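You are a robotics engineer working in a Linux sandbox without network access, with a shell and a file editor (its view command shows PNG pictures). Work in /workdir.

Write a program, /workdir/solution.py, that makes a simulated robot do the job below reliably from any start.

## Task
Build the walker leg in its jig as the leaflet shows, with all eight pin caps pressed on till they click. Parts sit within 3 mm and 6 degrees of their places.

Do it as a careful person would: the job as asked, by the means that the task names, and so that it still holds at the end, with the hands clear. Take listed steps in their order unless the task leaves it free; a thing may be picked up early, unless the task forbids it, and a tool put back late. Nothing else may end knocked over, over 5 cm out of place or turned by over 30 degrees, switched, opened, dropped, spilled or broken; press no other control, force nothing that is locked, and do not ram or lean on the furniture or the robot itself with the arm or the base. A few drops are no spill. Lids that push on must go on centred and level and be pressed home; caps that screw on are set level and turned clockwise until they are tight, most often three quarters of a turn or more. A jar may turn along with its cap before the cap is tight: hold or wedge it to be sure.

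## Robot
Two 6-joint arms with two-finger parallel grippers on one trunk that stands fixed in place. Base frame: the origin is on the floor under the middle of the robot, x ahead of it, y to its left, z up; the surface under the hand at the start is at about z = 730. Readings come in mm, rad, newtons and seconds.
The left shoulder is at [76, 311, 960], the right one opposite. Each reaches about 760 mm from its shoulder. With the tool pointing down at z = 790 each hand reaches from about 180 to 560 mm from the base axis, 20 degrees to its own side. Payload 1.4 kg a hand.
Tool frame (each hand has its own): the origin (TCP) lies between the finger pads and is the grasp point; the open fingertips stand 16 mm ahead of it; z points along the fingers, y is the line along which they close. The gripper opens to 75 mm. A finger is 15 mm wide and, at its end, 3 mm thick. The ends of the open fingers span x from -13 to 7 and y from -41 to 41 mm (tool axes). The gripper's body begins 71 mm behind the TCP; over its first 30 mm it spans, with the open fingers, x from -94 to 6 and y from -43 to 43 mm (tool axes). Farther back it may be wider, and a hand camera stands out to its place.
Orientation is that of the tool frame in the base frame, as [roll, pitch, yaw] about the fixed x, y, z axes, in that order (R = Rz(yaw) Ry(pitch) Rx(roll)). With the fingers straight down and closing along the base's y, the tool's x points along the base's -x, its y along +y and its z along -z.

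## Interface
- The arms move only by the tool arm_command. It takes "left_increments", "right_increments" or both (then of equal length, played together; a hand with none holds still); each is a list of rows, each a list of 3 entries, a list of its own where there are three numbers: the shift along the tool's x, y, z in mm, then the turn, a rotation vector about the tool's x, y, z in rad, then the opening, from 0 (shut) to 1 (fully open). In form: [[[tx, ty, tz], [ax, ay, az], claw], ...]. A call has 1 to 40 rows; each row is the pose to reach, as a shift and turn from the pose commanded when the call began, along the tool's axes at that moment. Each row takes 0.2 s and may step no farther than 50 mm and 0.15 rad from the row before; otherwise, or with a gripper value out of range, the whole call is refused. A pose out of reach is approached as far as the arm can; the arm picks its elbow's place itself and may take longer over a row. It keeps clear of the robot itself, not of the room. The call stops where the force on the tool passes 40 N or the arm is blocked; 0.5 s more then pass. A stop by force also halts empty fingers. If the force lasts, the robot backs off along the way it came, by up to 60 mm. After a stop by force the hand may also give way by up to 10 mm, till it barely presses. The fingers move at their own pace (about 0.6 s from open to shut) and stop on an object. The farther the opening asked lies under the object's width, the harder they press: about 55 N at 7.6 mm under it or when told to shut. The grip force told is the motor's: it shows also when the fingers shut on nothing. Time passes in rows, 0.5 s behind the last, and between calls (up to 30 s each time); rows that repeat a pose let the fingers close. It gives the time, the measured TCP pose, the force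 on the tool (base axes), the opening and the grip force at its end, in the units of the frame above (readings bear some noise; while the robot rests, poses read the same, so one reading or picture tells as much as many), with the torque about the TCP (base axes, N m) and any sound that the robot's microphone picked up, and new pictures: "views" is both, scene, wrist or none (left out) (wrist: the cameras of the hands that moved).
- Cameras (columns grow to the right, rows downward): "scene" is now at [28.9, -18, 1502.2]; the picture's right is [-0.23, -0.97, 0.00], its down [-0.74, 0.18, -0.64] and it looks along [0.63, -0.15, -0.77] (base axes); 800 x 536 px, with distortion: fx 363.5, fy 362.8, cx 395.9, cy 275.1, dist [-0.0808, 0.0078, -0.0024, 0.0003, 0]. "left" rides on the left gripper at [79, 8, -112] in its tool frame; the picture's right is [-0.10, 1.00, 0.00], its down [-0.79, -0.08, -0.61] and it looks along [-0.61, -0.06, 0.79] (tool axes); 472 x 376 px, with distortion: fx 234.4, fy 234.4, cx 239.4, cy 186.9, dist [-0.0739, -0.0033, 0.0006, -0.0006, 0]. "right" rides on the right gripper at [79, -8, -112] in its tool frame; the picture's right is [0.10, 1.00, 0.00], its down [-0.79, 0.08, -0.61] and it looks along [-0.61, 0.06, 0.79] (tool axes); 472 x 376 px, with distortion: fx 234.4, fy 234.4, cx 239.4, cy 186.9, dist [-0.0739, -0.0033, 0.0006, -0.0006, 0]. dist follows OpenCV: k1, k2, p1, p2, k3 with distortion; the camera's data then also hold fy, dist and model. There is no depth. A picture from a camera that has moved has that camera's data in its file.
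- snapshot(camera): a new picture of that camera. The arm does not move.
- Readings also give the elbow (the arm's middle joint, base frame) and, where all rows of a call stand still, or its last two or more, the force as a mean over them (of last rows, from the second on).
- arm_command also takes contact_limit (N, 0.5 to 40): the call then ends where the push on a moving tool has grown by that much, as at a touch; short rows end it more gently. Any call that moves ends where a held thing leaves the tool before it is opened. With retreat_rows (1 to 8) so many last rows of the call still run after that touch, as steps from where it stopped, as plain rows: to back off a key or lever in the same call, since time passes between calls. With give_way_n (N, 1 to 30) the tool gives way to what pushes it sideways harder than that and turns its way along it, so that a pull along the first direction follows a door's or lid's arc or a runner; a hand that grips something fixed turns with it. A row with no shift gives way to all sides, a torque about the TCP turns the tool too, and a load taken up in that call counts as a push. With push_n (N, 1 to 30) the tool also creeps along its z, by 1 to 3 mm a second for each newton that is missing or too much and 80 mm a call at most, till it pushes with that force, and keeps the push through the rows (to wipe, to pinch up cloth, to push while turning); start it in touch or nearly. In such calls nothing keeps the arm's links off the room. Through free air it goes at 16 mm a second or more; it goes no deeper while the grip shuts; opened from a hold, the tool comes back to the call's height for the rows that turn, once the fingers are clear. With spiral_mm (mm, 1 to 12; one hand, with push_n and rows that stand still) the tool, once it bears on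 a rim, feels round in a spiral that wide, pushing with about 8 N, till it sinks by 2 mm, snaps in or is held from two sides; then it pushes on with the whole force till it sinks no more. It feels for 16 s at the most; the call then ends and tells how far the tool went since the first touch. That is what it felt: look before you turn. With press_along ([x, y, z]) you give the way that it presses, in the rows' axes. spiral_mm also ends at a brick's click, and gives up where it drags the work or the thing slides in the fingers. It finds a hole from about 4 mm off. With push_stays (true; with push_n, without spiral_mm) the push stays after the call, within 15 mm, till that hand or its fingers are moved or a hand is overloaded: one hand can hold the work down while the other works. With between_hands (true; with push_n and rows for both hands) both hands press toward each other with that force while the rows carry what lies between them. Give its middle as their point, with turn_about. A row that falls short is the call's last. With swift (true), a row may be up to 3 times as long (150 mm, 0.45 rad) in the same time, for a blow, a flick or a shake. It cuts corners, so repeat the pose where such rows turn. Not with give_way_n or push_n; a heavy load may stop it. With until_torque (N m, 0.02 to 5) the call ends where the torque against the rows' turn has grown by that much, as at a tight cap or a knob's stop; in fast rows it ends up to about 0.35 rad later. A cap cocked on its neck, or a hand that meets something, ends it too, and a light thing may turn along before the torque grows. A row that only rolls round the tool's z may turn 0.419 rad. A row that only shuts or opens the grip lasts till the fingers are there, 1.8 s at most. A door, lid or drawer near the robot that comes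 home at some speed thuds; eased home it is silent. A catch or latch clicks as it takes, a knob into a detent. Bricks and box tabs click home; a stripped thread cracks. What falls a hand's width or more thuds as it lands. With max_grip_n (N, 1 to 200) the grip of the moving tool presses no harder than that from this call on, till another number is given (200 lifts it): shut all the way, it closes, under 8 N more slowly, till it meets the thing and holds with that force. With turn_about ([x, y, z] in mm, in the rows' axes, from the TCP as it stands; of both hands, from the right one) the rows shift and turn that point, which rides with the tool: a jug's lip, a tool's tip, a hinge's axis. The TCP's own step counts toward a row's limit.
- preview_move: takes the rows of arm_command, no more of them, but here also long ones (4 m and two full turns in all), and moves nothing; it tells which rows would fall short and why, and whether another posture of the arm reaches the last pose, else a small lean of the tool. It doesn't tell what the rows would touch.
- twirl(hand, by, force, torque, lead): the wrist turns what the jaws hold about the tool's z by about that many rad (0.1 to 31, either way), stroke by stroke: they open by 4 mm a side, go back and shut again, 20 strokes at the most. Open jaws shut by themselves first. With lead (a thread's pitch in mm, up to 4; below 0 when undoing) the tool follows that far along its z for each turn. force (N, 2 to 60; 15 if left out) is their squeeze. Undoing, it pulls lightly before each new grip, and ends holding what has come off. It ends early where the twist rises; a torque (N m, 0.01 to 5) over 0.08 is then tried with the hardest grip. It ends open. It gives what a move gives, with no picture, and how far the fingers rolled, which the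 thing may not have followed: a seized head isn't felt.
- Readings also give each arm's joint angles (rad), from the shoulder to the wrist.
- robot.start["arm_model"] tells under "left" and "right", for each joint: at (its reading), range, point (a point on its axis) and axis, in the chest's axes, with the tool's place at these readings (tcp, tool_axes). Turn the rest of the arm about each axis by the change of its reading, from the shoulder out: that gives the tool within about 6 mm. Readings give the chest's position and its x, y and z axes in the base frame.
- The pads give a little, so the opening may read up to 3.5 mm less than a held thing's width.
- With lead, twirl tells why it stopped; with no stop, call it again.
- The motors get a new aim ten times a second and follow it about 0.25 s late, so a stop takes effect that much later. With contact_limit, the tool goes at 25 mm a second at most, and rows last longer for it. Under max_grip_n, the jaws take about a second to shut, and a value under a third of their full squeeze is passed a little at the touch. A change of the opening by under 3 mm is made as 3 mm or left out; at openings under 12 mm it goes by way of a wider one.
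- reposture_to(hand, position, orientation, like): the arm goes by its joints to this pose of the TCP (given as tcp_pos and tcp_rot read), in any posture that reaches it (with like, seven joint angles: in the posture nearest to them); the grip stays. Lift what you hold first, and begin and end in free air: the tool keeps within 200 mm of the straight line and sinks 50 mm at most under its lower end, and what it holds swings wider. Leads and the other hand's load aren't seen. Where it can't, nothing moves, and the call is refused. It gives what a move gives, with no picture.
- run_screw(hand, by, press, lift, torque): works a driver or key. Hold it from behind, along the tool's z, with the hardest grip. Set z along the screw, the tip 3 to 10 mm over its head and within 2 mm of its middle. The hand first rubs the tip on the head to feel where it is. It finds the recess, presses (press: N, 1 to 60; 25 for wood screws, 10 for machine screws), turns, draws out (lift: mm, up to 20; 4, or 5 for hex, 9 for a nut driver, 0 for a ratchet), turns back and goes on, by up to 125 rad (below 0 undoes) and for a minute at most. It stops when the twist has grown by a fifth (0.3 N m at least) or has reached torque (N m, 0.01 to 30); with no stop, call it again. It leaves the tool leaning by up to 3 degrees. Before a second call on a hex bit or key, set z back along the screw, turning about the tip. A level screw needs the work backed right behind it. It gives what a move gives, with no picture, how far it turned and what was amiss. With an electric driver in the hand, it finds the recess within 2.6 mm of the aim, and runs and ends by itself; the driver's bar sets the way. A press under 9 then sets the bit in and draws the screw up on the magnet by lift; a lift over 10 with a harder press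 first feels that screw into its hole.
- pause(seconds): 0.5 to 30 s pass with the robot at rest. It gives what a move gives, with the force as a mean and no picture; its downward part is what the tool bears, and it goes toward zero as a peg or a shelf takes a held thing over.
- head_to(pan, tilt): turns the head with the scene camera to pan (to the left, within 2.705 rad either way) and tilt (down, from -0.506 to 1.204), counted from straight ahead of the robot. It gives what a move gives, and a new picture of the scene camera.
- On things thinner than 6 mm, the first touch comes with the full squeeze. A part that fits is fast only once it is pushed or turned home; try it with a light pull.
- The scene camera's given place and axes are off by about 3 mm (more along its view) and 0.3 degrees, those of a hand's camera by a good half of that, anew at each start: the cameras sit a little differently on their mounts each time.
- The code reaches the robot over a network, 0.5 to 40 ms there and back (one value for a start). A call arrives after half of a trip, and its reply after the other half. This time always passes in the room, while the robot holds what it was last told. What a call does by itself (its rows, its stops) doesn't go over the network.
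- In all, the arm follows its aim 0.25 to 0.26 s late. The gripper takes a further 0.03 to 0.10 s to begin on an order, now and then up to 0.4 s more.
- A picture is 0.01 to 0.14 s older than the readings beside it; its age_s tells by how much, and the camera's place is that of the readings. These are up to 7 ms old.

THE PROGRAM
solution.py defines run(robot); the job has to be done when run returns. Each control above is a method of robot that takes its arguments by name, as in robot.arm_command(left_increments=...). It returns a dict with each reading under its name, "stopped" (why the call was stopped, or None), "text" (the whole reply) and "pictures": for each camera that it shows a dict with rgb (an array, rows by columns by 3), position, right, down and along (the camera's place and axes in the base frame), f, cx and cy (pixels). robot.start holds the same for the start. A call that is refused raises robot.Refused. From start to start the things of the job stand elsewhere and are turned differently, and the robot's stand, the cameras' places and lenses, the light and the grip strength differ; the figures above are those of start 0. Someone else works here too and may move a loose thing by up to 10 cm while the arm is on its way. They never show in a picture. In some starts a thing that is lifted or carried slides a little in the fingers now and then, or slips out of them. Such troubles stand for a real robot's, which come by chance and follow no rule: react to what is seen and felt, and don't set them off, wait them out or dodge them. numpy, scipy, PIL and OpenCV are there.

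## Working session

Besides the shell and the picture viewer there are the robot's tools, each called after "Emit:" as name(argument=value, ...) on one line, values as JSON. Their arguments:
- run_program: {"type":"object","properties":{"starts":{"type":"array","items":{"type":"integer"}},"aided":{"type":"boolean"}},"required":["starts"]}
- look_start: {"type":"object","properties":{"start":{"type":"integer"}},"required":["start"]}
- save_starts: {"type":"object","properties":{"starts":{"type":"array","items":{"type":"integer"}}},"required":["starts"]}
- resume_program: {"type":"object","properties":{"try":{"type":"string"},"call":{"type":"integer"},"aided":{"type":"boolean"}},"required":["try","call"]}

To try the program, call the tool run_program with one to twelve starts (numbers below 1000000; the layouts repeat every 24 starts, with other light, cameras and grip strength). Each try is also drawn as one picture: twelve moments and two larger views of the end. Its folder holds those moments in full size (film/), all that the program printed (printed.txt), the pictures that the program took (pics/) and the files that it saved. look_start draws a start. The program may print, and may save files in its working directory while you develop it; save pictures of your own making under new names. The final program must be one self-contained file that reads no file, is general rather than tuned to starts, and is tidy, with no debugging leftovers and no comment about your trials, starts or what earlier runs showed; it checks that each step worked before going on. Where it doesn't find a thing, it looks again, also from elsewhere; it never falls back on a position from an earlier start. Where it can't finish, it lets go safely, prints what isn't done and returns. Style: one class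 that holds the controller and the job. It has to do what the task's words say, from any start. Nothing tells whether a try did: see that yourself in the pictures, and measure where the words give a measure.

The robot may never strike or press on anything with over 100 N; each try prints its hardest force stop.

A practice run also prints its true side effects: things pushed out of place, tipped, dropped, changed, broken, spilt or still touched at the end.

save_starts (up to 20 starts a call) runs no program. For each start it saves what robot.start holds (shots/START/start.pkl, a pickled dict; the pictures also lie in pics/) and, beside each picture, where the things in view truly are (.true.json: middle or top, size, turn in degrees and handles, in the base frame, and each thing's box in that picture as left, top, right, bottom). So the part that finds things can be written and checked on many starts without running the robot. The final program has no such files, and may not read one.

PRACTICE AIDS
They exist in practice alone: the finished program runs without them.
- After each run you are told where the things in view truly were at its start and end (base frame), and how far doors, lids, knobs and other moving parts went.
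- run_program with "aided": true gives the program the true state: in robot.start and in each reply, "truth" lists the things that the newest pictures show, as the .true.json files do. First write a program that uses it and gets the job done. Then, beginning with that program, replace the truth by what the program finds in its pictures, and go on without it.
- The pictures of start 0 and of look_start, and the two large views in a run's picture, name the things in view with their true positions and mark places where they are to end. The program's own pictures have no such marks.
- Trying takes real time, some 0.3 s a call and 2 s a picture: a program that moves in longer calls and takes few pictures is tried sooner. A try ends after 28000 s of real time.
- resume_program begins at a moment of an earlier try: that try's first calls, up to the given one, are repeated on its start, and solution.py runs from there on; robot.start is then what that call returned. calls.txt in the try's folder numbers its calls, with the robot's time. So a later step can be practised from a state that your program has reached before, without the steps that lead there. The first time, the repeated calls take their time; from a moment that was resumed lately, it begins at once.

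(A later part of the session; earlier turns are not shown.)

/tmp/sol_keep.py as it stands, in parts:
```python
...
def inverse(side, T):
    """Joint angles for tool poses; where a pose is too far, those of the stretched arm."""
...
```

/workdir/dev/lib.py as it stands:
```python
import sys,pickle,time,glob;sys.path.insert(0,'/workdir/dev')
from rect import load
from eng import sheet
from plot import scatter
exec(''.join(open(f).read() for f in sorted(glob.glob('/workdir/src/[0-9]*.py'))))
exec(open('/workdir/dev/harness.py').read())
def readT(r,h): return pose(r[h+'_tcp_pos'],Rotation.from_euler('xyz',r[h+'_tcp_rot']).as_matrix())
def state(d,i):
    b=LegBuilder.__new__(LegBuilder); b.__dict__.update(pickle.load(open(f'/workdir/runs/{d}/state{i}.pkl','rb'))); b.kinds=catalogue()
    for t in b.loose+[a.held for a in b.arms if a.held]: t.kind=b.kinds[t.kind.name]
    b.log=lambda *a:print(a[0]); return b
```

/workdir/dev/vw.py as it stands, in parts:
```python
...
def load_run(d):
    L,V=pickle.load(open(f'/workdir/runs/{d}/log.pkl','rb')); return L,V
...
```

```bash
cd /workdir && cat runs/024_start36/dbg.txt
```

```text
[ 0.23  1.3   0.4   1.28  1.05 -0.92] [578. 128. 828.] [[-9, 0, 6], [-17, 1, -2], [-17, 1, -2]]
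[ 0.3   0.57  1.53  1.06  1.57 -0.  ] [406. 193. 870.] [[-67, 17, -35], [-43, 10, -21], [-19, 2, -8], [-7, -2, 0]]
[ 0.3   0.14  2.1   0.91  1.57 -0.  ] [295. 226. 876.] [[-7, -1, 0], [-8, -1, 0], [-8, -1, 0], [-8, -1, 0]]
[0.3  0.73 1.22 1.19 1.57 0.  ] [450. 179. 881.] [[-7, -4, 0], [-7, -3, 0], [-7, -3, 0], [-7, -3, 0]]
[0.3  0.96 0.81 1.36 1.57 0.  ] [492. 167. 879.] [[-9, -3, 0], [-9, -3, 0], [-9, -3, 0], [-9, -3, 0]]
[ 0.3   0.57  1.5   1.08  1.57 -0.  ] [409. 192. 876.] [[-7, -2, 0], [-7, -3, 0], [-7, -3, 0], [-7, -3, 0]]
[ 0.3   1.11  0.52  1.35  1.57 -0.  ] [543. 151. 879.] [[6, -6, 21], [-7, -2, 3], [-11, -1, -1], [-11, -1, -1]]
[ 0.3   0.57  1.51  0.93  1.57 -0.  ] [442. 182. 873.] [[-26, 5, -15], [-8, -2, 1], [-8, -1, 0], [-8, -1, 0]]
[0.3  0.59 1.5  0.48 1.57 0.  ] [542. 151. 888.] [[-7, -2, 0], [-7, -2, 0], [-7, -2, 0], [-6, -2, 0]]
[0.3  0.9  1.   0.69 1.57 0.  ] [606. 131. 883.] [[-7, -2, 1], [-8, -2, 0], [-8, -2, 0], [-8, -2, 0]]
[ 0.3   0.56  1.5   0.92  1.57 -0.  ] [448. 180. 879.] [[-7, -1, 0], [-6, -1, 1], [-6, -1, 1], [-6, -1, 1]]
[ 0.3   0.59  1.5   0.69  1.05 -0.89] [495. 112. 888.] [[-6, 0, 0], [-6, -1, 0], [-6, -1, 0], [-6, -1, 0]]
[ 0.7   0.68  1.37  0.68  1.15 -0.75] [414. -56. 879.] [[-7, -1, 0], [-6, -1, 0], [-6, -1, 0], [-6, -1, 0]]
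[ 0.25  0.69  1.36  0.69  1.16 -0.75] [534. 138. 879.] [[-6, 1, -1], [-6, 1, 0], [-6, 1, 0], [-6, 1, 0]]
[ 0.25  0.99  0.79  0.99  1.06 -0.89] [586. 112. 891.] [[-7, 1, 0], [-7, 1, 0], [-7, 1, 0], [-7, 1, 0]]
[ 0.25  0.7   1.34  0.7   1.14 -0.76] [537. 136. 880.] [[-7, 0, 0], [-6, 0, 0], [-6, 0, 0], [-6, 0, 0]]
[ 0.25  1.17  0.51  1.14  1.05 -0.89] [597. 110. 872.] [[8, -4, 27], [-2, -2, 11], [-11, 1, -2], [-11, 1, -2]]
[ 0.25  0.71  1.36  0.69  1.15 -0.76] [532. 138. 870.] [[-35, 7, -30], [-13, 1, -7], [-7, -1, -1], [-7, -1, 0]]
[0.25 0.74 1.34 0.64 1.15 0.89] [525.  81. 889.] [[-7, -2, 0], [-7, -3, 0], [-7, -3, 0], [-7, -3, 0]]
```

```bash
cd /workdir
grep -v "^[0-9]* cal\|survey" runs/020_start46/dbg.txt | sed -n '/^4[012][0-9] /,$p' | cut -c1-170 | grep -v "stock cap.*: $" | head -50; echo; grep -v "^[0-9]* cal\|survey" runs/020_start35/dbg.txt | sed -n '/^5[3-9][0-9] /,$p' | grep -v "hover\|stock cap.*: $" | cut -c1-150 | tail -42
```

```text
400 DONE cap 
402 stock cap [ 583. -202.] jig 0.00 n0: cap[ 582. -205.]0.58/0 cap[ 582. -204.]0.59/0 cap[ 582. -204.]0.59/0 
402 PICK cap [ 582. -204.] right cost 1.6 lean 23 w 14 seat 
406   refind 0.49 [-0.1 1.3 -0.1|0.07 -0.01 -0.21]
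408   refind 0.45 [-0.6 -0.4 -0.2|0.03 -0.01 0.02]
409   at 18 [0.3 0.7 -0.3|-0.20 0.15 0.08]
412   grip 0.57 w 15.2 [-0.7 -0.2 -0.3|-0.03 -0.06 -0.03]
412 SEAT [11. 32.] cost 0.6 lean 23 
416   slid? 0.36 -> 0.36 [0.1 0.1 0.0|-0.00 -0.06 -0.00]
416   hover 13 jig 0.65 n1650 chi4 grip 0.36 [-0.0 -0.3 13.9|-1.13 -0.17 0.32]
418   slid? 0.42 -> 0.42 [0.0 0.0 -0.1|0.00 0.01 0.00]
418   hover 5 jig 0.66 n1624 chi2 grip 0.42 [-0.7 0.3 4.4|-0.53 0.21 -0.03]
420   slid? 0.40 -> 0.41 [0.2 -0.1 -0.3|-0.00 0.06 -0.00]
420   pushed way 0 jig 0.66 n1527 chi301 grip 0.40 [-2.0 0.9 2.7|0.76 0.74 -0.52]
421   press 22 heard  [-1.2 1.2 -0.2|0.74 0.67 -0.39]
422   press 28 heard  [-1.4 2.2 0.0|1.00 0.75 -0.73]
426   judge 0.57 0.58 jig 0.67 n1452 chi2 [-1.4 -0.4 0.2|0.07 -0.13 0.00]
432   poked [0.3 -0.9 -3.8|-0.27 -0.49 0.02]
433   press 22 heard thud [-0.2 -0.6 -3.7|-0.28 -0.60 0.31]
434   press 28 heard thud [-1.4 -0.6 -4.7|-0.39 -0.20 0.03]
436   judge 0.48 0.26 jig 0.65 n1569 chi6 [-2.2 0.3 -3.1|0.00 -0.13 -0.00]
438   judge 0.50 0.45 jig 0.68 n1559 chi2 [-0.2 -0.4 -0.3|-0.01 0.02 0.00]
438 SETBACK the cap does not sit right 
440 stock cap [ 227. -124.] jig 0.67 n1607 chi1: cap[ 311. -137.]0.36/90 
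442 stock cap [ 186. -499.] jig 0.00 n0:  
446 stock cap [ 187. -501.] jig 0.00 n0:  
448 stock cap [ 401. -546.] jig 0.00 n0:  
450 stock cap [ 501. -545.] jig 0.00 n0:  
452 stock cap [216.  22.] jig 0.64 n755 chi2:  
455 stock cap [216. 188.] jig 0.00 n0:  
457 stock cap [532. 220.] jig 0.00 n0:  
459 stock cap [382. 220.] jig 0.00 n0:  
461 stock cap [232. 219.] jig 0.00 n0:  
463 stock cap [532. 100.] jig 0.00 n0:  
465 stock cap [382. 100.] jig 0.00 n0:  
467 stock cap [232.  99.] jig 0.55 n330 chi3:  
469 stock cap [533. -20.] jig 0.00 n0:  
471 stock cap [383. -20.] jig 0.54 n207 chi5:  
473 stock cap [233. -21.] jig 0.60 n1852 chi6:  
476 stock cap [ 533. -140.] jig 0.75 n22:  
478 stock cap [ 234. -501.] jig 0.00 n0:  
480 stock cap [ 384. -500.] jig 0.00 n0:  
482 stock cap [ 534. -500.] jig 0.00 n0:  
484 stock cap [ 234. -381.] jig 0.61 n1425 chi3: cap[ 185. -318.]0.30/0 cap[ 219. -297.]0.33/89 
486 stock cap [ 384. -380.] jig 0.71 n274 chi2:  
488 stock cap [ 534. -380.] jig 0.00 n0:  
490 stock cap [ 233. -261.] jig 0.69 n897 chi4:  
492 stock cap [ 383. -260.] jig 0.64 n1522 chi4:  
494 stock cap [ 533. -260.] jig 0.69 n234 chi1:  
496 stock cap [ 233. -141.] jig 0.68 n1571 chi1: cap[178. -75.]0.37/89 cap[ 312. -136.]0.32/0 

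585 stock cap [ 314. -376.] jig 0.00 n0: cap[ 321. -391.]0.40/0 cap[ 317. -380.]0.30/0 
587 stock cap [ 321. -391.] jig 0.00 n0: cap[ 317. -385.]0.30/89 
591 stock cap [ 646. -102.] jig 0.67 n432 chi20: cap[ 652. -105.]0.60/0 cap[738. -96.]0.34/89 cap[ 652. -105.]0.59/0 
591 PICK cap [ 652. -105.] right cost 5.0 lean 37 w 14 seat 
594   refind 0.35 [13.4 0.7 -0.2|0.00 0.11 -0.06]
596   refind 0.32 [8.6 -0.0 0.0|-0.00 0.02 -0.02]
597   at 11 [1.3 0.8 1.8|0.47 -0.36 0.01]
598 width 0.0 of 14.0 
601 SETBACK the cap is not in the fingers as it should be 
603 SETBACK stopped in row 2 (right hand): the force on the tool passed its limit at 40 N (the readings are from after the stop); the commanded pose i
606 stock cap [ 258. -246.] jig 0.88 n131 chi5:  
608 stock cap [ 314. -376.] jig 0.89 n48 chi1: cap[ 321. -383.]0.33/0 
610 stock cap [ 738. -134.] jig 0.00 n0: cap[ 652. -106.]0.55/0 cap[ 770. -129.]0.36/89 
612 stock cap [ 652. -106.] jig 0.72 n514 chi7: cap[ 652. -105.]0.58/0 cap[ 744. -110.]0.38/90 cap[ 652. -105.]0.57/0 
612 PICK cap [ 652. -105.] right cost 5.3 lean 38 w 14 seat 
615   refind 0.44 [-1.0 -0.3 0.2|-0.01 -0.15 0.10]
617   refind 0.27 [-1.5 0.1 -0.5|-0.04 -0.10 0.01]
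618 SETBACK the cap is not where it was 
621 stock cap [ 652. -105.] jig 0.00 n0: cap[ 652. -105.]0.60/0 cap[ 743. -136.]0.47/89 cap[ 652. -105.]0.60/0 
621 PICK cap [ 652. -105.] right cost 7.8 lean 38 w 14 seat 
624   refind 0.48 [-2.5 -0.5 0.3|0.08 -0.14 0.48]
626   refind 0.27 [-0.2 -0.2 -0.1|0.04 -0.07 -0.02]
627 SETBACK the cap is not where it was 
630 stock cap [ 743. -136.] jig 0.76 n152 chi1: cap[ 653. -104.]0.67/0 cap[ 737. -107.]0.36/0 cap[ 719. -120.]0.35/89 cap[ 737. -136.]0.37/89 
632 stock cap [ 653. -104.] jig 0.74 n196 chi8: cap[ 653. -105.]0.56/0 cap[ 738. -108.]0.39/0 cap[ 653. -105.]0.57/0 
632 PICK cap [ 653. -105.] right cost 11.2 lean 30 w 14 seat 
635   refind 0.50 [-0.5 1.0 0.4|0.04 -0.16 0.20]
637   refind 0.43 [3.7 0.7 0.5|0.01 -0.13 -0.01]
638   at 11 [3.6 -1.7 1.9|0.12 -0.67 -0.36]
639   at 11 [1.7 -0.6 -1.2|0.06 -0.39 -0.25]
642   grip 0.75 w 12.5 [-1.8 -0.2 -1.1|0.02 -0.02 -0.05]
642 SEAT [-89.   6.] cost 1.1 lean 30 
646   slid? 0.63 -> 0.63 [0.0 -0.1 -0.0|0.00 -0.06 -0.00]
650   pushed way 0 jig 0.60 n720 chi31 grip 0.76 [1.3 2.6 8.3|0.75 0.76 -0.30]
651 SETBACK the cap did not go in 
652 SEAT [-89.   6.] cost 1.1 lean 30 
658   slid? 0.59 -> 0.59 [0.0 0.0 0.0|-0.00 -0.05 0.00]
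660   slid? 0.42 -> 0.43 [0.1 -0.1 0.1|-0.01 0.02 0.00]
660   pushed way 0 jig 0.66 n1132 chi36 grip 0.42 [-0.4 0.0 2.0|-0.49 -0.13 0.23]
661   press 22 heard snap [-0.0 -1.1 -1.0|-0.40 0.18 -0.32]
664 DONE cap 
665 END filled 16 cpu 90 
```

```bash
cd /workdir && python3 dev/vw.py 020_start46 402 406 408 412 416 420 426 436 sc=4 cols=4 o=0 crop=185,75,305,185; cp /tmp/m.png /tmp/m2.png; python3 dev/vw.py 020_start35 591 594 596 615 617 sc=1 cols=3 o=0;  grep -v "^[0-9]* cal\|survey" runs/020_start35/dbg.txt | sed -n '/^5[3-9][0-9] /,/^585/p' | grep -v "hover\|stock cap.*: $" | cut -c1-150 | head; sed -n '/^603/p' runs/020_start35/calls.txt; python3 - <<'E'
exec(open('/workdir/dev/vw.py').read().split("if __name__")[0])
L,V=load_run('020_start35')
for i in range(592,606):
    n,k,r=L[i]
    if n=='arm_command': print(i,len(k.get('right_increments',[])),r['right_tcp_pos'],inverse(-1,readT(r,'right')).round(2),r['right_contact_force'],r['stopped'] and r['stopped'][:200])
E
```

```text
531 DONE cap 
533 stock cap [644. -46.] jig 0.77 n228 chi6: cap[657. -49.]0.64/0 cap[ 653. -105.]0.58/0 cap[650. -47.]0.31/90 
533 SETBACK there is no way to take the cap 
535 stock cap [ 344. -160.] jig 0.63 n861 chi5: cap[ 275. -147.]0.36/90 cap[ 350. -163.]0.78/0 
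535 PICK cap [ 350. -163.] right cost 0.0 lean 0 w 14 seat 
539   refind 0.66 [-0.0 1.3 0.2|-0.05 -0.05 -0.30]
541   refind 0.71 [0.0 0.1 -0.2|-0.12 0.08 -0.00]
542   at 18 [0.0 -0.8 0.1|0.07 0.24 0.15]
545   grip 0.79 w 12.5 [-0.1 0.2 0.1|-0.00 -0.19 0.00]
545 SEAT [-89. -28.] cost 0.0 lean 0 
603 975.9 s arm_command
592 22 [646.7, -95.7, 810.7] [0.35 1.04 1.08 0.27 1.72 0.31] [8.6, 2.7, -1.3] None
593 4 [646.1, -96.3, 791.9] [0.36 1.09 1.06 0.27 1.75 0.32] [-8.5, -3.6, 2.5] None
595 5 [659.5, -93.6, 770.6] [0.36 1.24 0.82 0.39 1.78 0.34] [-12.0, -5.0, 1.9] None
597 4 [668.0, -92.8, 759.5] [0.36 1.35 0.65 0.48 1.79 0.35] [-11.1, -4.6, 1.5] None
598 6 [667.3, -92.8, 758.5] [0.36 1.36 0.61 0.51 1.79 0.35] [-2.4, -1.3, 0.1] None
599 2 [667.5, -93.9, 759.1] [0.36 1.36 0.61 0.51 1.79 0.35] [-9.3, -4.2, 0.8] None
600 5 [667.9, -93.7, 759.7] [0.36 1.36 0.61 0.51 1.79 0.35] [1.4, -0.5, -0.5] None
601 4 [666.2, -96.1, 802.4] [0.36 1.32 0.53 0.65 1.79 0.35] [0.2, -0.1, -1.0] None
602 4 [631.3, -108.5, 785.3] [0.36 1.37 0.41 0.89 1.79 0.35] [-15.1, -7.0, -0.4] None
603 19 [610.4, -132.8, 773.3] [0.34 1.36 0.46 0.96 1.83 0.35] [-20.8, -7.6, 0.0] stopped in row 2 (right hand): the force on the tool passed its limit at 40 N (the readings are from after the stop); the commanded pose is now the measured one
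604 4 [585.2, -134.7, 770.6] [0.35 1.37 0.45 1.07 1.83 0.37] [-6.3, -3.3, -0.7] None
605 20 [301.3, -204.6, 801.2] [0.31 0.58 1.91 0.96 1.66 0.8 ] [0.3, -0.4, 0.8] None
```

View /tmp/m2.png

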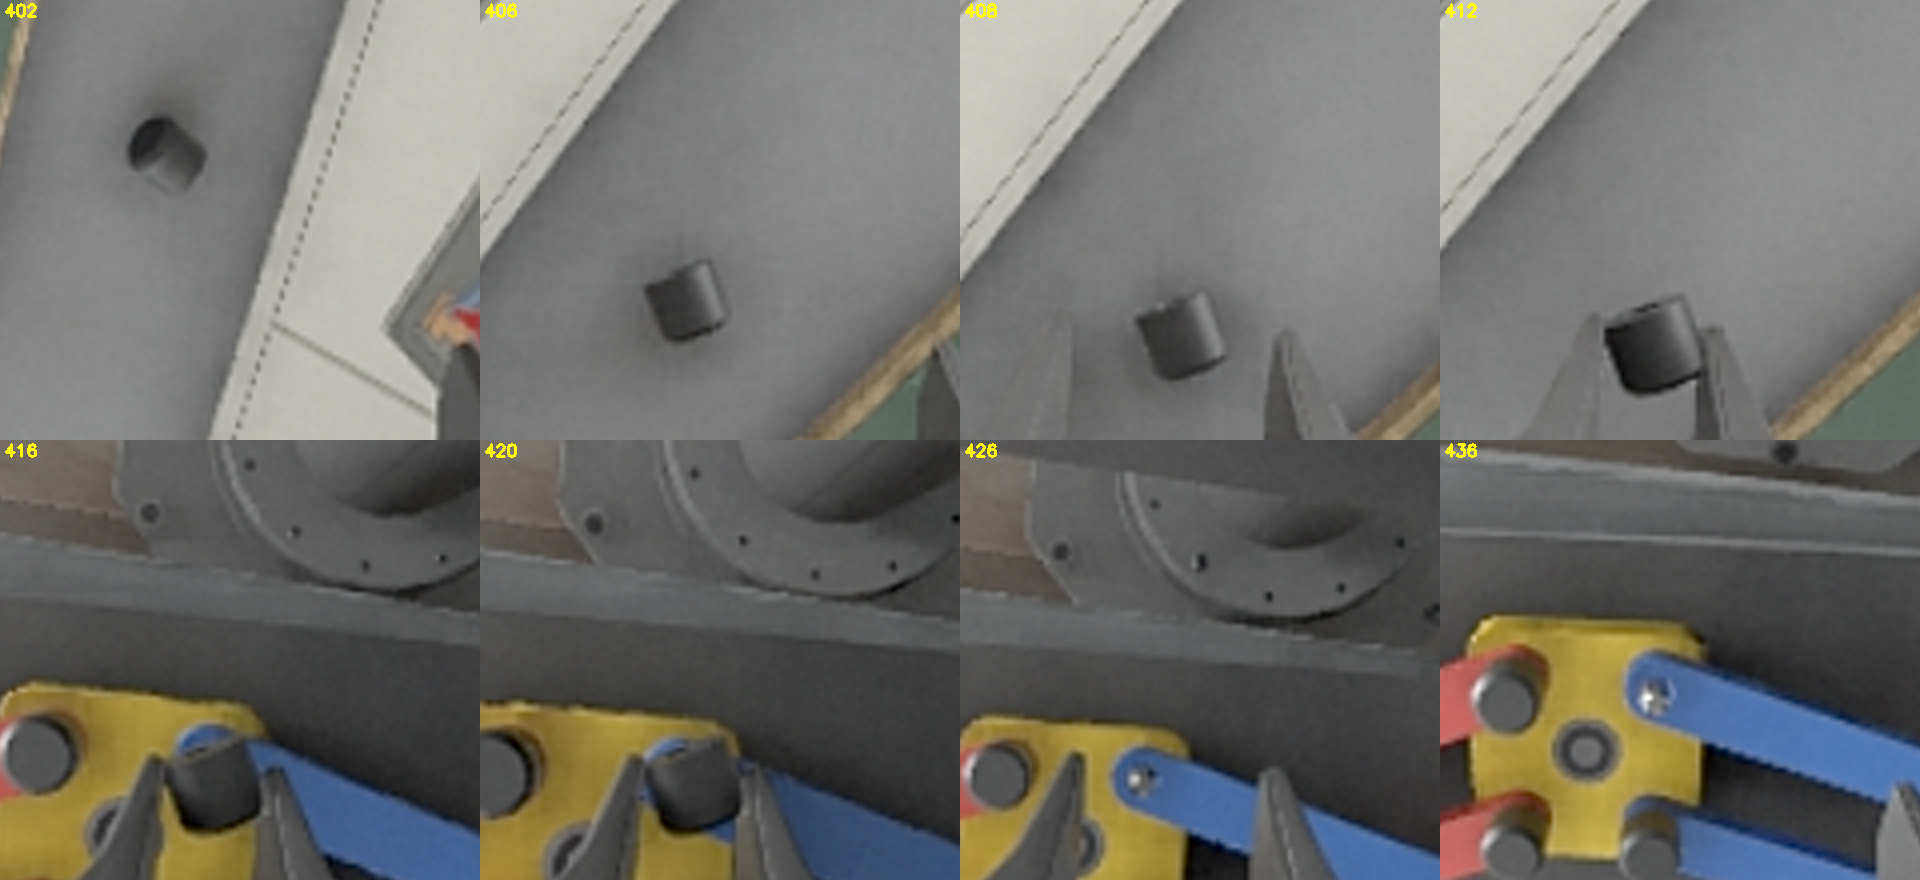

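View /tmp/m.png

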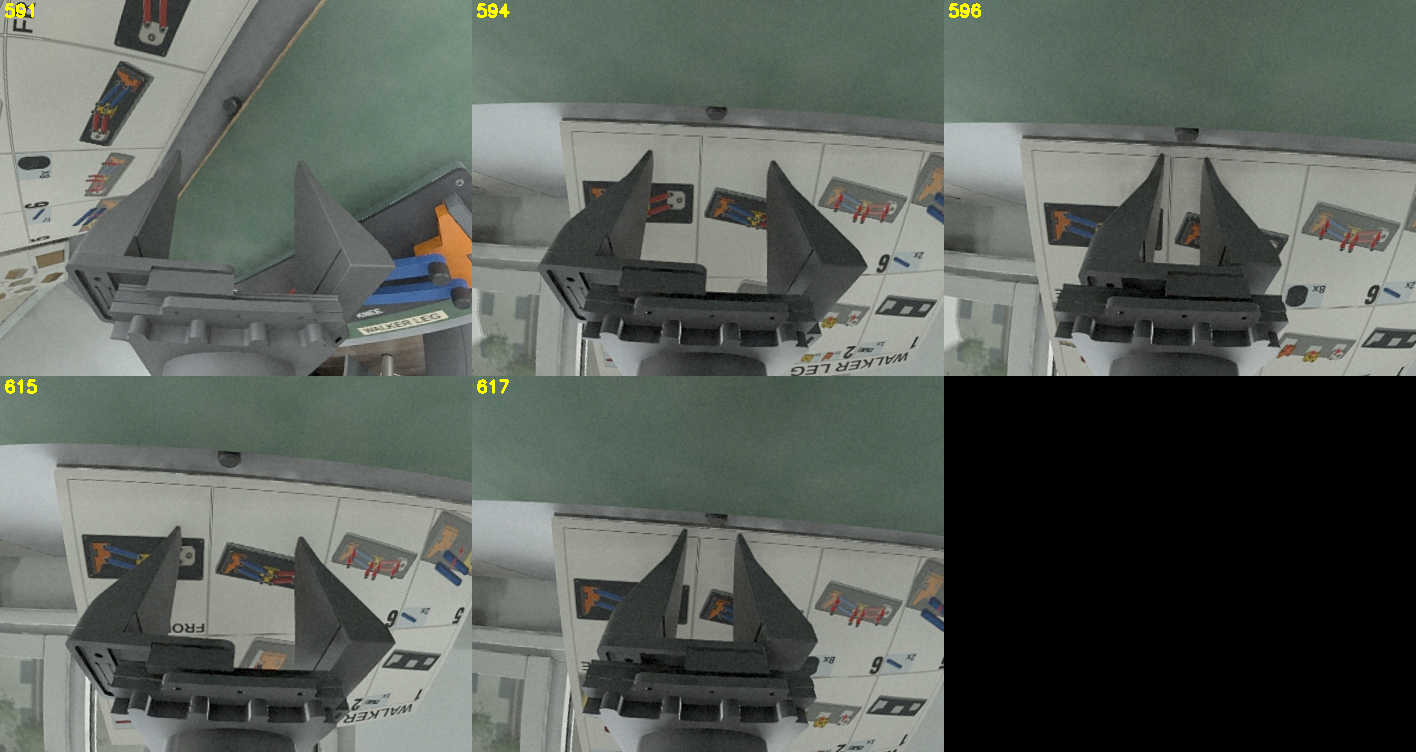

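```bash
cd /workdir && wc -l src/*.py && cat src/00*.py src/10_geo.py src/20_shapes.py
```

```text
  206 src/10_geo.py
   93 src/20_shapes.py
  197 src/30_vision.py
  167 src/40_plan.py
  248 src/45_survey.py
   37 src/55_entry.py
  159 src/60_arms.py
  246 src/70_seeing.py
  112 src/80_planning.py
  290 src/90_steps.py
 1755 total
"""Builds the walker leg in its jig: blocks, sole, links and pin caps, in the leaflet's order.

Lengths are in mm, angles in rad. Poses are 4 x 4 matrices in the base frame unless said otherwise.
"""
from types import SimpleNamespace as Record

import cv2
import numpy as np
from scipy.spatial.transform import Rotation

X, Y, Z = np.eye(3)
TABLE, BOARD = 730.0, 742.0
BOARD_SIZE, JIG_SIZE = np.array([700.0, 320.0]), np.array([300.0, 118.0])


# ---------------------------------------------------------------- rigid motions

def rot(v):
    return cv2.Rodrigues(np.asarray(v, float))[0]


def about(axis, angle):
    """Rotations about a coordinate axis (0, 1, 2), for one angle or an array of them."""
    R = np.zeros(np.shape(angle) + (3, 3))
    i, j = (axis + 1) % 3, (axis + 2) % 3
    R[..., axis, axis] = 1
    R[..., i, i] = R[..., j, j] = np.cos(angle)
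    R[..., j, i] = np.sin(angle)
    R[..., i, j] = -R[..., j, i]
    return R


def pose(p=(0, 0, 0), R=np.eye(3)):
    T = np.zeros(np.broadcast_shapes(np.shape(p)[:-1], np.shape(R)[:-2]) + (4, 4))
    T[..., :3, :3], T[..., :3, 3], T[..., 3, 3] = R, p, 1
    return T


def inv(T):
    R = np.swapaxes(T[..., :3, :3], -1, -2)
    return pose(-(R @ T[..., :3, 3:])[..., 0], R)


def apply(T, points):
    """Points (n x 3) moved by one pose or by each of many."""
    return np.asarray(points, float) @ np.swapaxes(T[..., :3, :3], -1, -2) + T[..., None, :3, 3]


def shifted(T, d):
    return pose(T[..., :3, 3] + d, T[..., :3, :3])


def nudged(T, d):
    """T shifted by d[:3] and turned about its own origin by d[3:], both in the outer axes."""
    return pose(T[:3, 3] + d[:3], rot(d[3:]) @ T[:3, :3])


def gap(A, B):
    """The nudge that takes A to B."""
    return np.r_[B[:3, 3] - A[:3, 3], Rotation.from_matrix(B[:3, :3] @ A[:3, :3].T).as_rotvec()]


def norm(v):
    return np.linalg.norm(v, axis=-1)


def unit(v):
    return v / np.maximum(norm(v), 1e-9)[..., None]


def grid(*axes):
    return np.stack(np.meshgrid(*axes, indexing='ij'), -1).reshape(-1, len(axes))


# ---------------------------------------------------------------- the arm

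LIMITS = np.array([[-2.583, -1.535, 0.4, -1.535, 0.035, -2.059], [3.019, 2.059, 2.95, 1.535, 3.106, 2.059]])
WRIST = np.array([-44, 0, -166.3])
UPPER_ARM, FOREARM = 264.0, np.hypot(245, 60)
STICTION = np.array([2.3, 9.0, 7.0, 6.0, 4.5, 3.5]) * 1e-3
STIFFNESS = np.array([80, 80, 80, 11, 12, 12.0])
SHOULDER_PLAY = 2.5e-3
OPEN = 75.0


def shoulder(side):
    return np.array([60, 300 * side, 960.0])


def chain(side, q):
    """The tool's pose for six joint angles, and a point on each joint's axis and that axis."""
    q = np.moveaxis(q, -1, 0)
    steps = (((0, 0, 0), 2, -side, q[0]), ((20, 0, 0), 1, 1, q[1]), ((0, 0, UPPER_ARM), 1, 1, q[2] - np.pi / 2),
             ((245, 0, 60), 1, 1, q[3]), ((74, 0, 0), 2, side, q[4] - np.pi / 2), ((0, 0, 0), 0, -side, q[5]))
    p, R, points, axes = shoulder(side), np.eye(3), [], []
    for offset, axis, sense, angle in steps:
        p = p + R @ np.array(offset, float)
        R = R @ about(axis, sense * angle)
        points.append(p)
        axes.append(sense * R[..., axis])
    R = R @ about(1, np.pi / 2)
    return pose(p - R @ WRIST, R), points, axes


def forward(side, q):
    return chain(side, q)[0]


def inverse(side, T):
    """Joint angles for tool poses; where a pose is too far, those of the stretched arm."""
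    w = T[..., :3, 3] + T[..., :3, :3] @ WRIST - shoulder(side)
    heading = np.arctan2(w[..., 1], w[..., 0])
    R = about(2, -heading) @ T[..., :3, :3]
    swing, dip = np.arcsin(np.clip(R[..., 1, 2], -1, 1)), np.arctan2(-R[..., 2, 2], R[..., 0, 2])
    x = np.swapaxes(about(1, dip) @ about(2, swing), -1, -2) @ R[..., :1]
    out, up = norm(w[..., :2]) - 20 - 74 * np.cos(dip), w[..., 2] + 74 * np.sin(dip)
    d = np.clip(np.hypot(out, up), 20, UPPER_ARM + FOREARM - 0.01)
    lift = np.arctan2(out, up) - np.arccos((UPPER_ARM ** 2 + d * d - FOREARM ** 2) / (2 * UPPER_ARM * d))
    bend = np.arccos((d * d - UPPER_ARM ** 2 - FOREARM ** 2) / (2 * UPPER_ARM * FOREARM)) + np.arctan2(60, 245)
    return np.stack([-side * heading, lift, bend, dip - lift - bend + np.pi / 2, np.pi / 2 + side * swing,
                     -side * np.arctan2(x[..., 1, 0], -x[..., 2, 0])], -1)


def gravity(side, q):
    """Rough torque of the arm's weight on each joint, in tens of N m."""
    T, points, axes = chain(side, q)
    centres = [(points[j] + points[j + 1]) / 2 for j in (1, 2, 3)] + [points[4] + 75 * T[:3, 2]]
    loads = list(zip(centres, (13.7, 9.8, 4.4, 9.8), (1, 2, 3, 5)))
    return np.array([sum(w * (a[1] * (c - p)[0] - a[0] * (c - p)[1]) for c, w, last in loads if j <= last)
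                     for j, (p, a) in enumerate(zip(points, axes))]) / 1e4


def leverage(side, q, point):
    """The joints' torques, in N m, for each newton that the tool exerts at a point."""
    _, points, axes = chain(side, q)
    return np.cross(axes, point - np.array(points)) / 1000


def reach_margin(q):
    return np.minimum(q - LIMITS[0], LIMITS[1] - q).min(-1)


def slant(side, T):
    """A nudge for each mm of height over T that keeps all joints turning one way, so that their friction stays the same."""
    ways = np.c_[np.tile(unit(Z - T[2, 1] * T[:3, 1]), (27, 1)), 1.2e-3 * grid(*[(-1, 0, 1)] * 3)]
    near, far = (inverse(side, np.array([nudged(T, height * way) for way in ways])) for height in (10, 45))
    steady = (np.abs(near - inverse(side, T)) / STICTION).min(1)
    return ways[(steady + 20 * np.minimum(reach_margin(far) - 0.12, 0)).argmax()]


def tool_turn(heading, pitch=0.0, roll=0.0):
    """Fingers down, the camera on the side opposite the heading; pitch leans the fingers toward the heading."""
    return about(2, heading) @ about(1, -np.asarray(pitch)) @ about(0, roll) @ np.diag([-1.0, 1.0, -1.0])


def trunk_gap(T):
    """Rough room between the hand and the bar that carries the arms."""
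    p = apply(T, [(0, 0, 0), (87, 0, -121), (-44, 0, -110), (-94, 0, -70), WRIST])
    return (np.hypot(np.maximum(p[..., 0] - 150, 0), p[..., 2] - 850) - [63, 35, 89, 66, 60]).min(-1)


# What is estimated of each arm: joint offsets, joint sag under weight, the stand, the camera's mount,
# and a rest of error at the tool that holds only near the present posture.
OFFSET, SAG, STAND, MOUNT, REST = slice(0, 6), slice(6, 12), slice(12, 18), slice(18, 24), slice(24, 30)
ERROR_MEAN = np.r_[np.zeros(6), np.radians([0, 0.4, 0.7, 2, 4, 0]), np.zeros(18)]
ERROR_SPREAD = np.r_[np.radians([1.5, 1.5, 1.5, 3, 3, 3, 1e-3, 0.3, 0.4, 1.2, 2, 1e-3]), 7, 7, 5, np.radians([0.7] * 3),
                     [1.3] * 3, np.radians([0.2] * 3), [0.45] * 3, np.radians([0.12] * 3)]


def stand(side, error):
    return nudged(pose(shoulder(side)), error[STAND]) @ pose(-shoulder(side))


def true_tool(side, q, error, load):
    return nudged(stand(side, error) @ forward(side, q + error[OFFSET] + error[SAG] * load), error[REST])


def joints_for(side, T, error, load=0.0):
    """The joint readings at which the tool truly stands at T."""
    T = pose(T[..., :3, 3] - error[REST][:3], rot(-error[REST][3:]) @ T[..., :3, :3])
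    return inverse(side, inv(stand(side, error)) @ T) - error[OFFSET] - error[SAG] * load


# A finger's outline in the tool's x and z, and how thick it is along z.
FINGER = np.array([(7, -71), (7, 16), (-4.5, 16), (-27, -11), (-53, -35), (-75, -48), (-92, -53), (-94, -71)], float)


def thickness(z):
    return np.interp(z, [-71, -60, -9, 6, 16], [28, 27, 6.5, 3.3, 2])


def along(line, step):
    """Points along a polyline, at most a step apart."""
    return np.vstack([np.linspace(a, b, int(norm(b - a) / step) + 2) for a, b in zip(line, line[1:])])


def fingers(width, outline):
    x, z = outline.T
    return np.vstack([np.c_[x, side * (width / 2 + share * thickness(z)), z] for side in (-1, 1) for share in (0, 1)])


FINGER_END = along(np.array([(7, -20), (7, 16), (-4.5, 16), (-27, -11)]), 4)
FINGER_ROOT = np.vstack([along(np.array([(7, -35), (7, -71)]), 18), along(FINGER[3:], 18)[1:]])
HAND_BODY = np.vstack([grid([-94, -69, -44, -19, 6], [-48, -24, 0, 24, 48], [-71]),
                       grid([74], [-20, 0, 20], [-116]), grid([89], [-20, 0, 20], [-106]),
                       grid([101], [-20, 0, 20], [-122]), grid([30, 55], [0], [-116])])


# ---------------------------------------------------------------- shapes

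def circle(x, y, r, n=24):
    a = np.arange(n) * 2 * np.pi / n
    return np.c_[x + 1.004 * r * np.cos(a), y + 1.004 * r * np.sin(a)]


def outline(*corners):
    """A polygon; a corner given with a third number is rounded with that radius."""
    points = []
    for i, corner in enumerate(corners):
        p = np.array(corner[:2], float)
        if len(corner) == 2:
            points.append(p)
            continue
        a, b = unit(corners[i - 1][:2] - p), unit(corners[(i + 1) % len(corners)][:2] - p)
        points += [p + corner[2] * (a * (1 - np.sin(t)) + b * (1 - np.cos(t))) for t in np.linspace(0, np.pi / 2, 6)]
    return np.array(points)


def rounded(x, y, r):
    return outline((-x, -y, r), (x, -y, r), (x, y, r), (-x, y, r))


def chamfered(x, y, c):
    return outline((c - x, -y), (x, -y), (x, y), (c - x, y), (-x, y - c), (-x, c - y))


def shape(prisms, marks=(), step=2.0, tone=0):
    """Edge samples of a body made of prisms (rings, bottom, top, weight) with drawn marks (ring, height).

    The first ring of a prism is its outside, the others are holes. With tone, the top is known to be
    darker than the floors of the holes and brighter than the walls.
    """
    rows = []

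    def edge(a, b, left, right, sharp, weight, tones=(0, 0)):
        length = norm(b - a)
        n = max(1, int(length / step + 0.37))
        rows.extend(np.r_[a + u * (b - a), (b - a) / length, left, right, sharp, weight * min(1, length / n / step), tones]
                    for u in (np.arange(n) + 0.5) / n)

    for rings, bottom, top, weight in prisms:
        for hole, ring in enumerate(rings if weight else ()):
            ends = np.roll(ring, -1, 0)
            normals = np.cross(np.c_[unit(ends - ring), np.zeros(len(ring))], Z)
            for a, b, n, before in zip(ring, ends, normals, np.roll(normals, 1, 0)):
                edge(np.r_[a, top], np.r_[b, top], n, Z, True, weight, (-tone, tone * (hole > 0)))
                edge(np.r_[a, bottom], np.r_[b, bottom], n, -Z, True, weight, (tone, 0))
                edge(np.r_[a, bottom], np.r_[a, top], n, before, n @ before < 0.85, weight)
    for ring, z in marks:
        for a, b in zip(ring, np.roll(ring, -1, 0)):
            edge(np.r_[a, z], np.r_[b, z], Z, Z, True, 1)
    A = np.array(rows)
    walls = [(np.vstack(rings), np.vstack([np.roll(r, -1, 0) for r in rings]), bottom, top) for rings, bottom, top, _ in prisms]
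    corners = [np.vstack([np.c_[rings[0], np.full(len(rings[0]), z)] for z in (bottom, top)]) for rings, bottom, top, _ in prisms]
    return Record(points=A[:, :3], tangents=A[:, 3:6], left=A[:, 6:9], right=A[:, 9:12], sharp=A[:, 12] > 0,
                  weights=A[:, 13], tones=A[:, 14:], walls=walls, corners=corners, hull=np.vstack(corners))


def block(ring, pins, marks=()):
    return shape([([ring], 0, 16, 1)] + [([circle(x, y, 3, 16)], 16, 30.7, 0.4) for x, y in pins], marks)


def link(span):
    a = np.linspace(-np.pi / 2, np.pi / 2, 11)
    end = np.c_[span / 2 + 7 * np.cos(a), 7 * np.sin(a)]
    return shape([([np.vstack([end, -end])] + [circle(x, 0, 3.5, 16)[::-1] for x in (-span / 2, span / 2)], 0, 8, 1)])


# The leg as the leaflet shows it, in the jig's frame.
POCKET_FLOOR, JIG_TOP, BLOCK_TOP, LINK_TOP, PIN_TOP = 13.0, 18.0, 29.0, 37.0, 45.0
SEATS = {'hip': (-102.5, -11), 'knee': (-4, 15), 'foot': (106, 1.5), 'sole': (126, 2)}
PINS = {'hip': [(13.5, -17), (13.5, 17)], 'knee': [(-15, -17), (-15, 17), (15, -17), (15, 17)],
        'foot': [(-9, -29.5), (-9, 4.5)]}
FOOT_POCKET = outline((85.5, -38.5, 3), (125.7, -38.5), (125.7, -40.9), (135.9, -40.9), (135.9, 44.9), (125.7, 44.9),
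                      (125.7, 41.5), (118.7, 41.5), (108.1, 16.5), (85.5, 16.5, 3))
POCKETS = [chamfered(25, 27.5, 9.3) + SEATS['hip'], rounded(26.5, 27.5, 6.7) + SEATS['knee'], FOOT_POCKET]
SHAPES = {
    'board': shape([([rounded(*BOARD_SIZE / 2, 1)], TABLE - BOARD, 0, 1)], step=5),
    'jig': shape([([rounded(150, 59, 6)] + [ring[::-1] for ring in POCKETS], POCKET_FLOOR, JIG_TOP, 1),
                  ([rounded(150, 59, 6)], 0, POCKET_FLOOR, 0)], step=3, tone=1),
    'hip': block(chamfered(24.5, 27, 9), PINS['hip'], [(circle(-9.5, 0, 8), 16)]),
    'knee': block(rounded(26, 27, 6), PINS['knee'], [(circle(0, 0, 8), 16)]),
    'foot': block(outline((-20, -39.5, 3), (20, -39.5, 3), (20, -19.3), (10.6, -23.05), (10.6, -1.95), (20, -5.7),
                          (20, 39.5), (13, 39.5), (2.3, 14.5), (-20, 14.5, 3)), PINS['foot']),
    'sole': shape([([outline((0.4, -42), (9, -42, 2), (9, 42, 2), (0.4, 42), (0.4, -7), (-9, -3), (-9, -23), (0.4, -19))], 0, 16, 1)]),
    'thigh': link(np.hypot(70, 26)),
    'shin': link(np.hypot(86, 26)),
    'cap': shape([([circle(0, 0, 6.8)], 0, 11.3, 1)], step=1.0),
}cat: 'src/00*.py': No such file or directory
```

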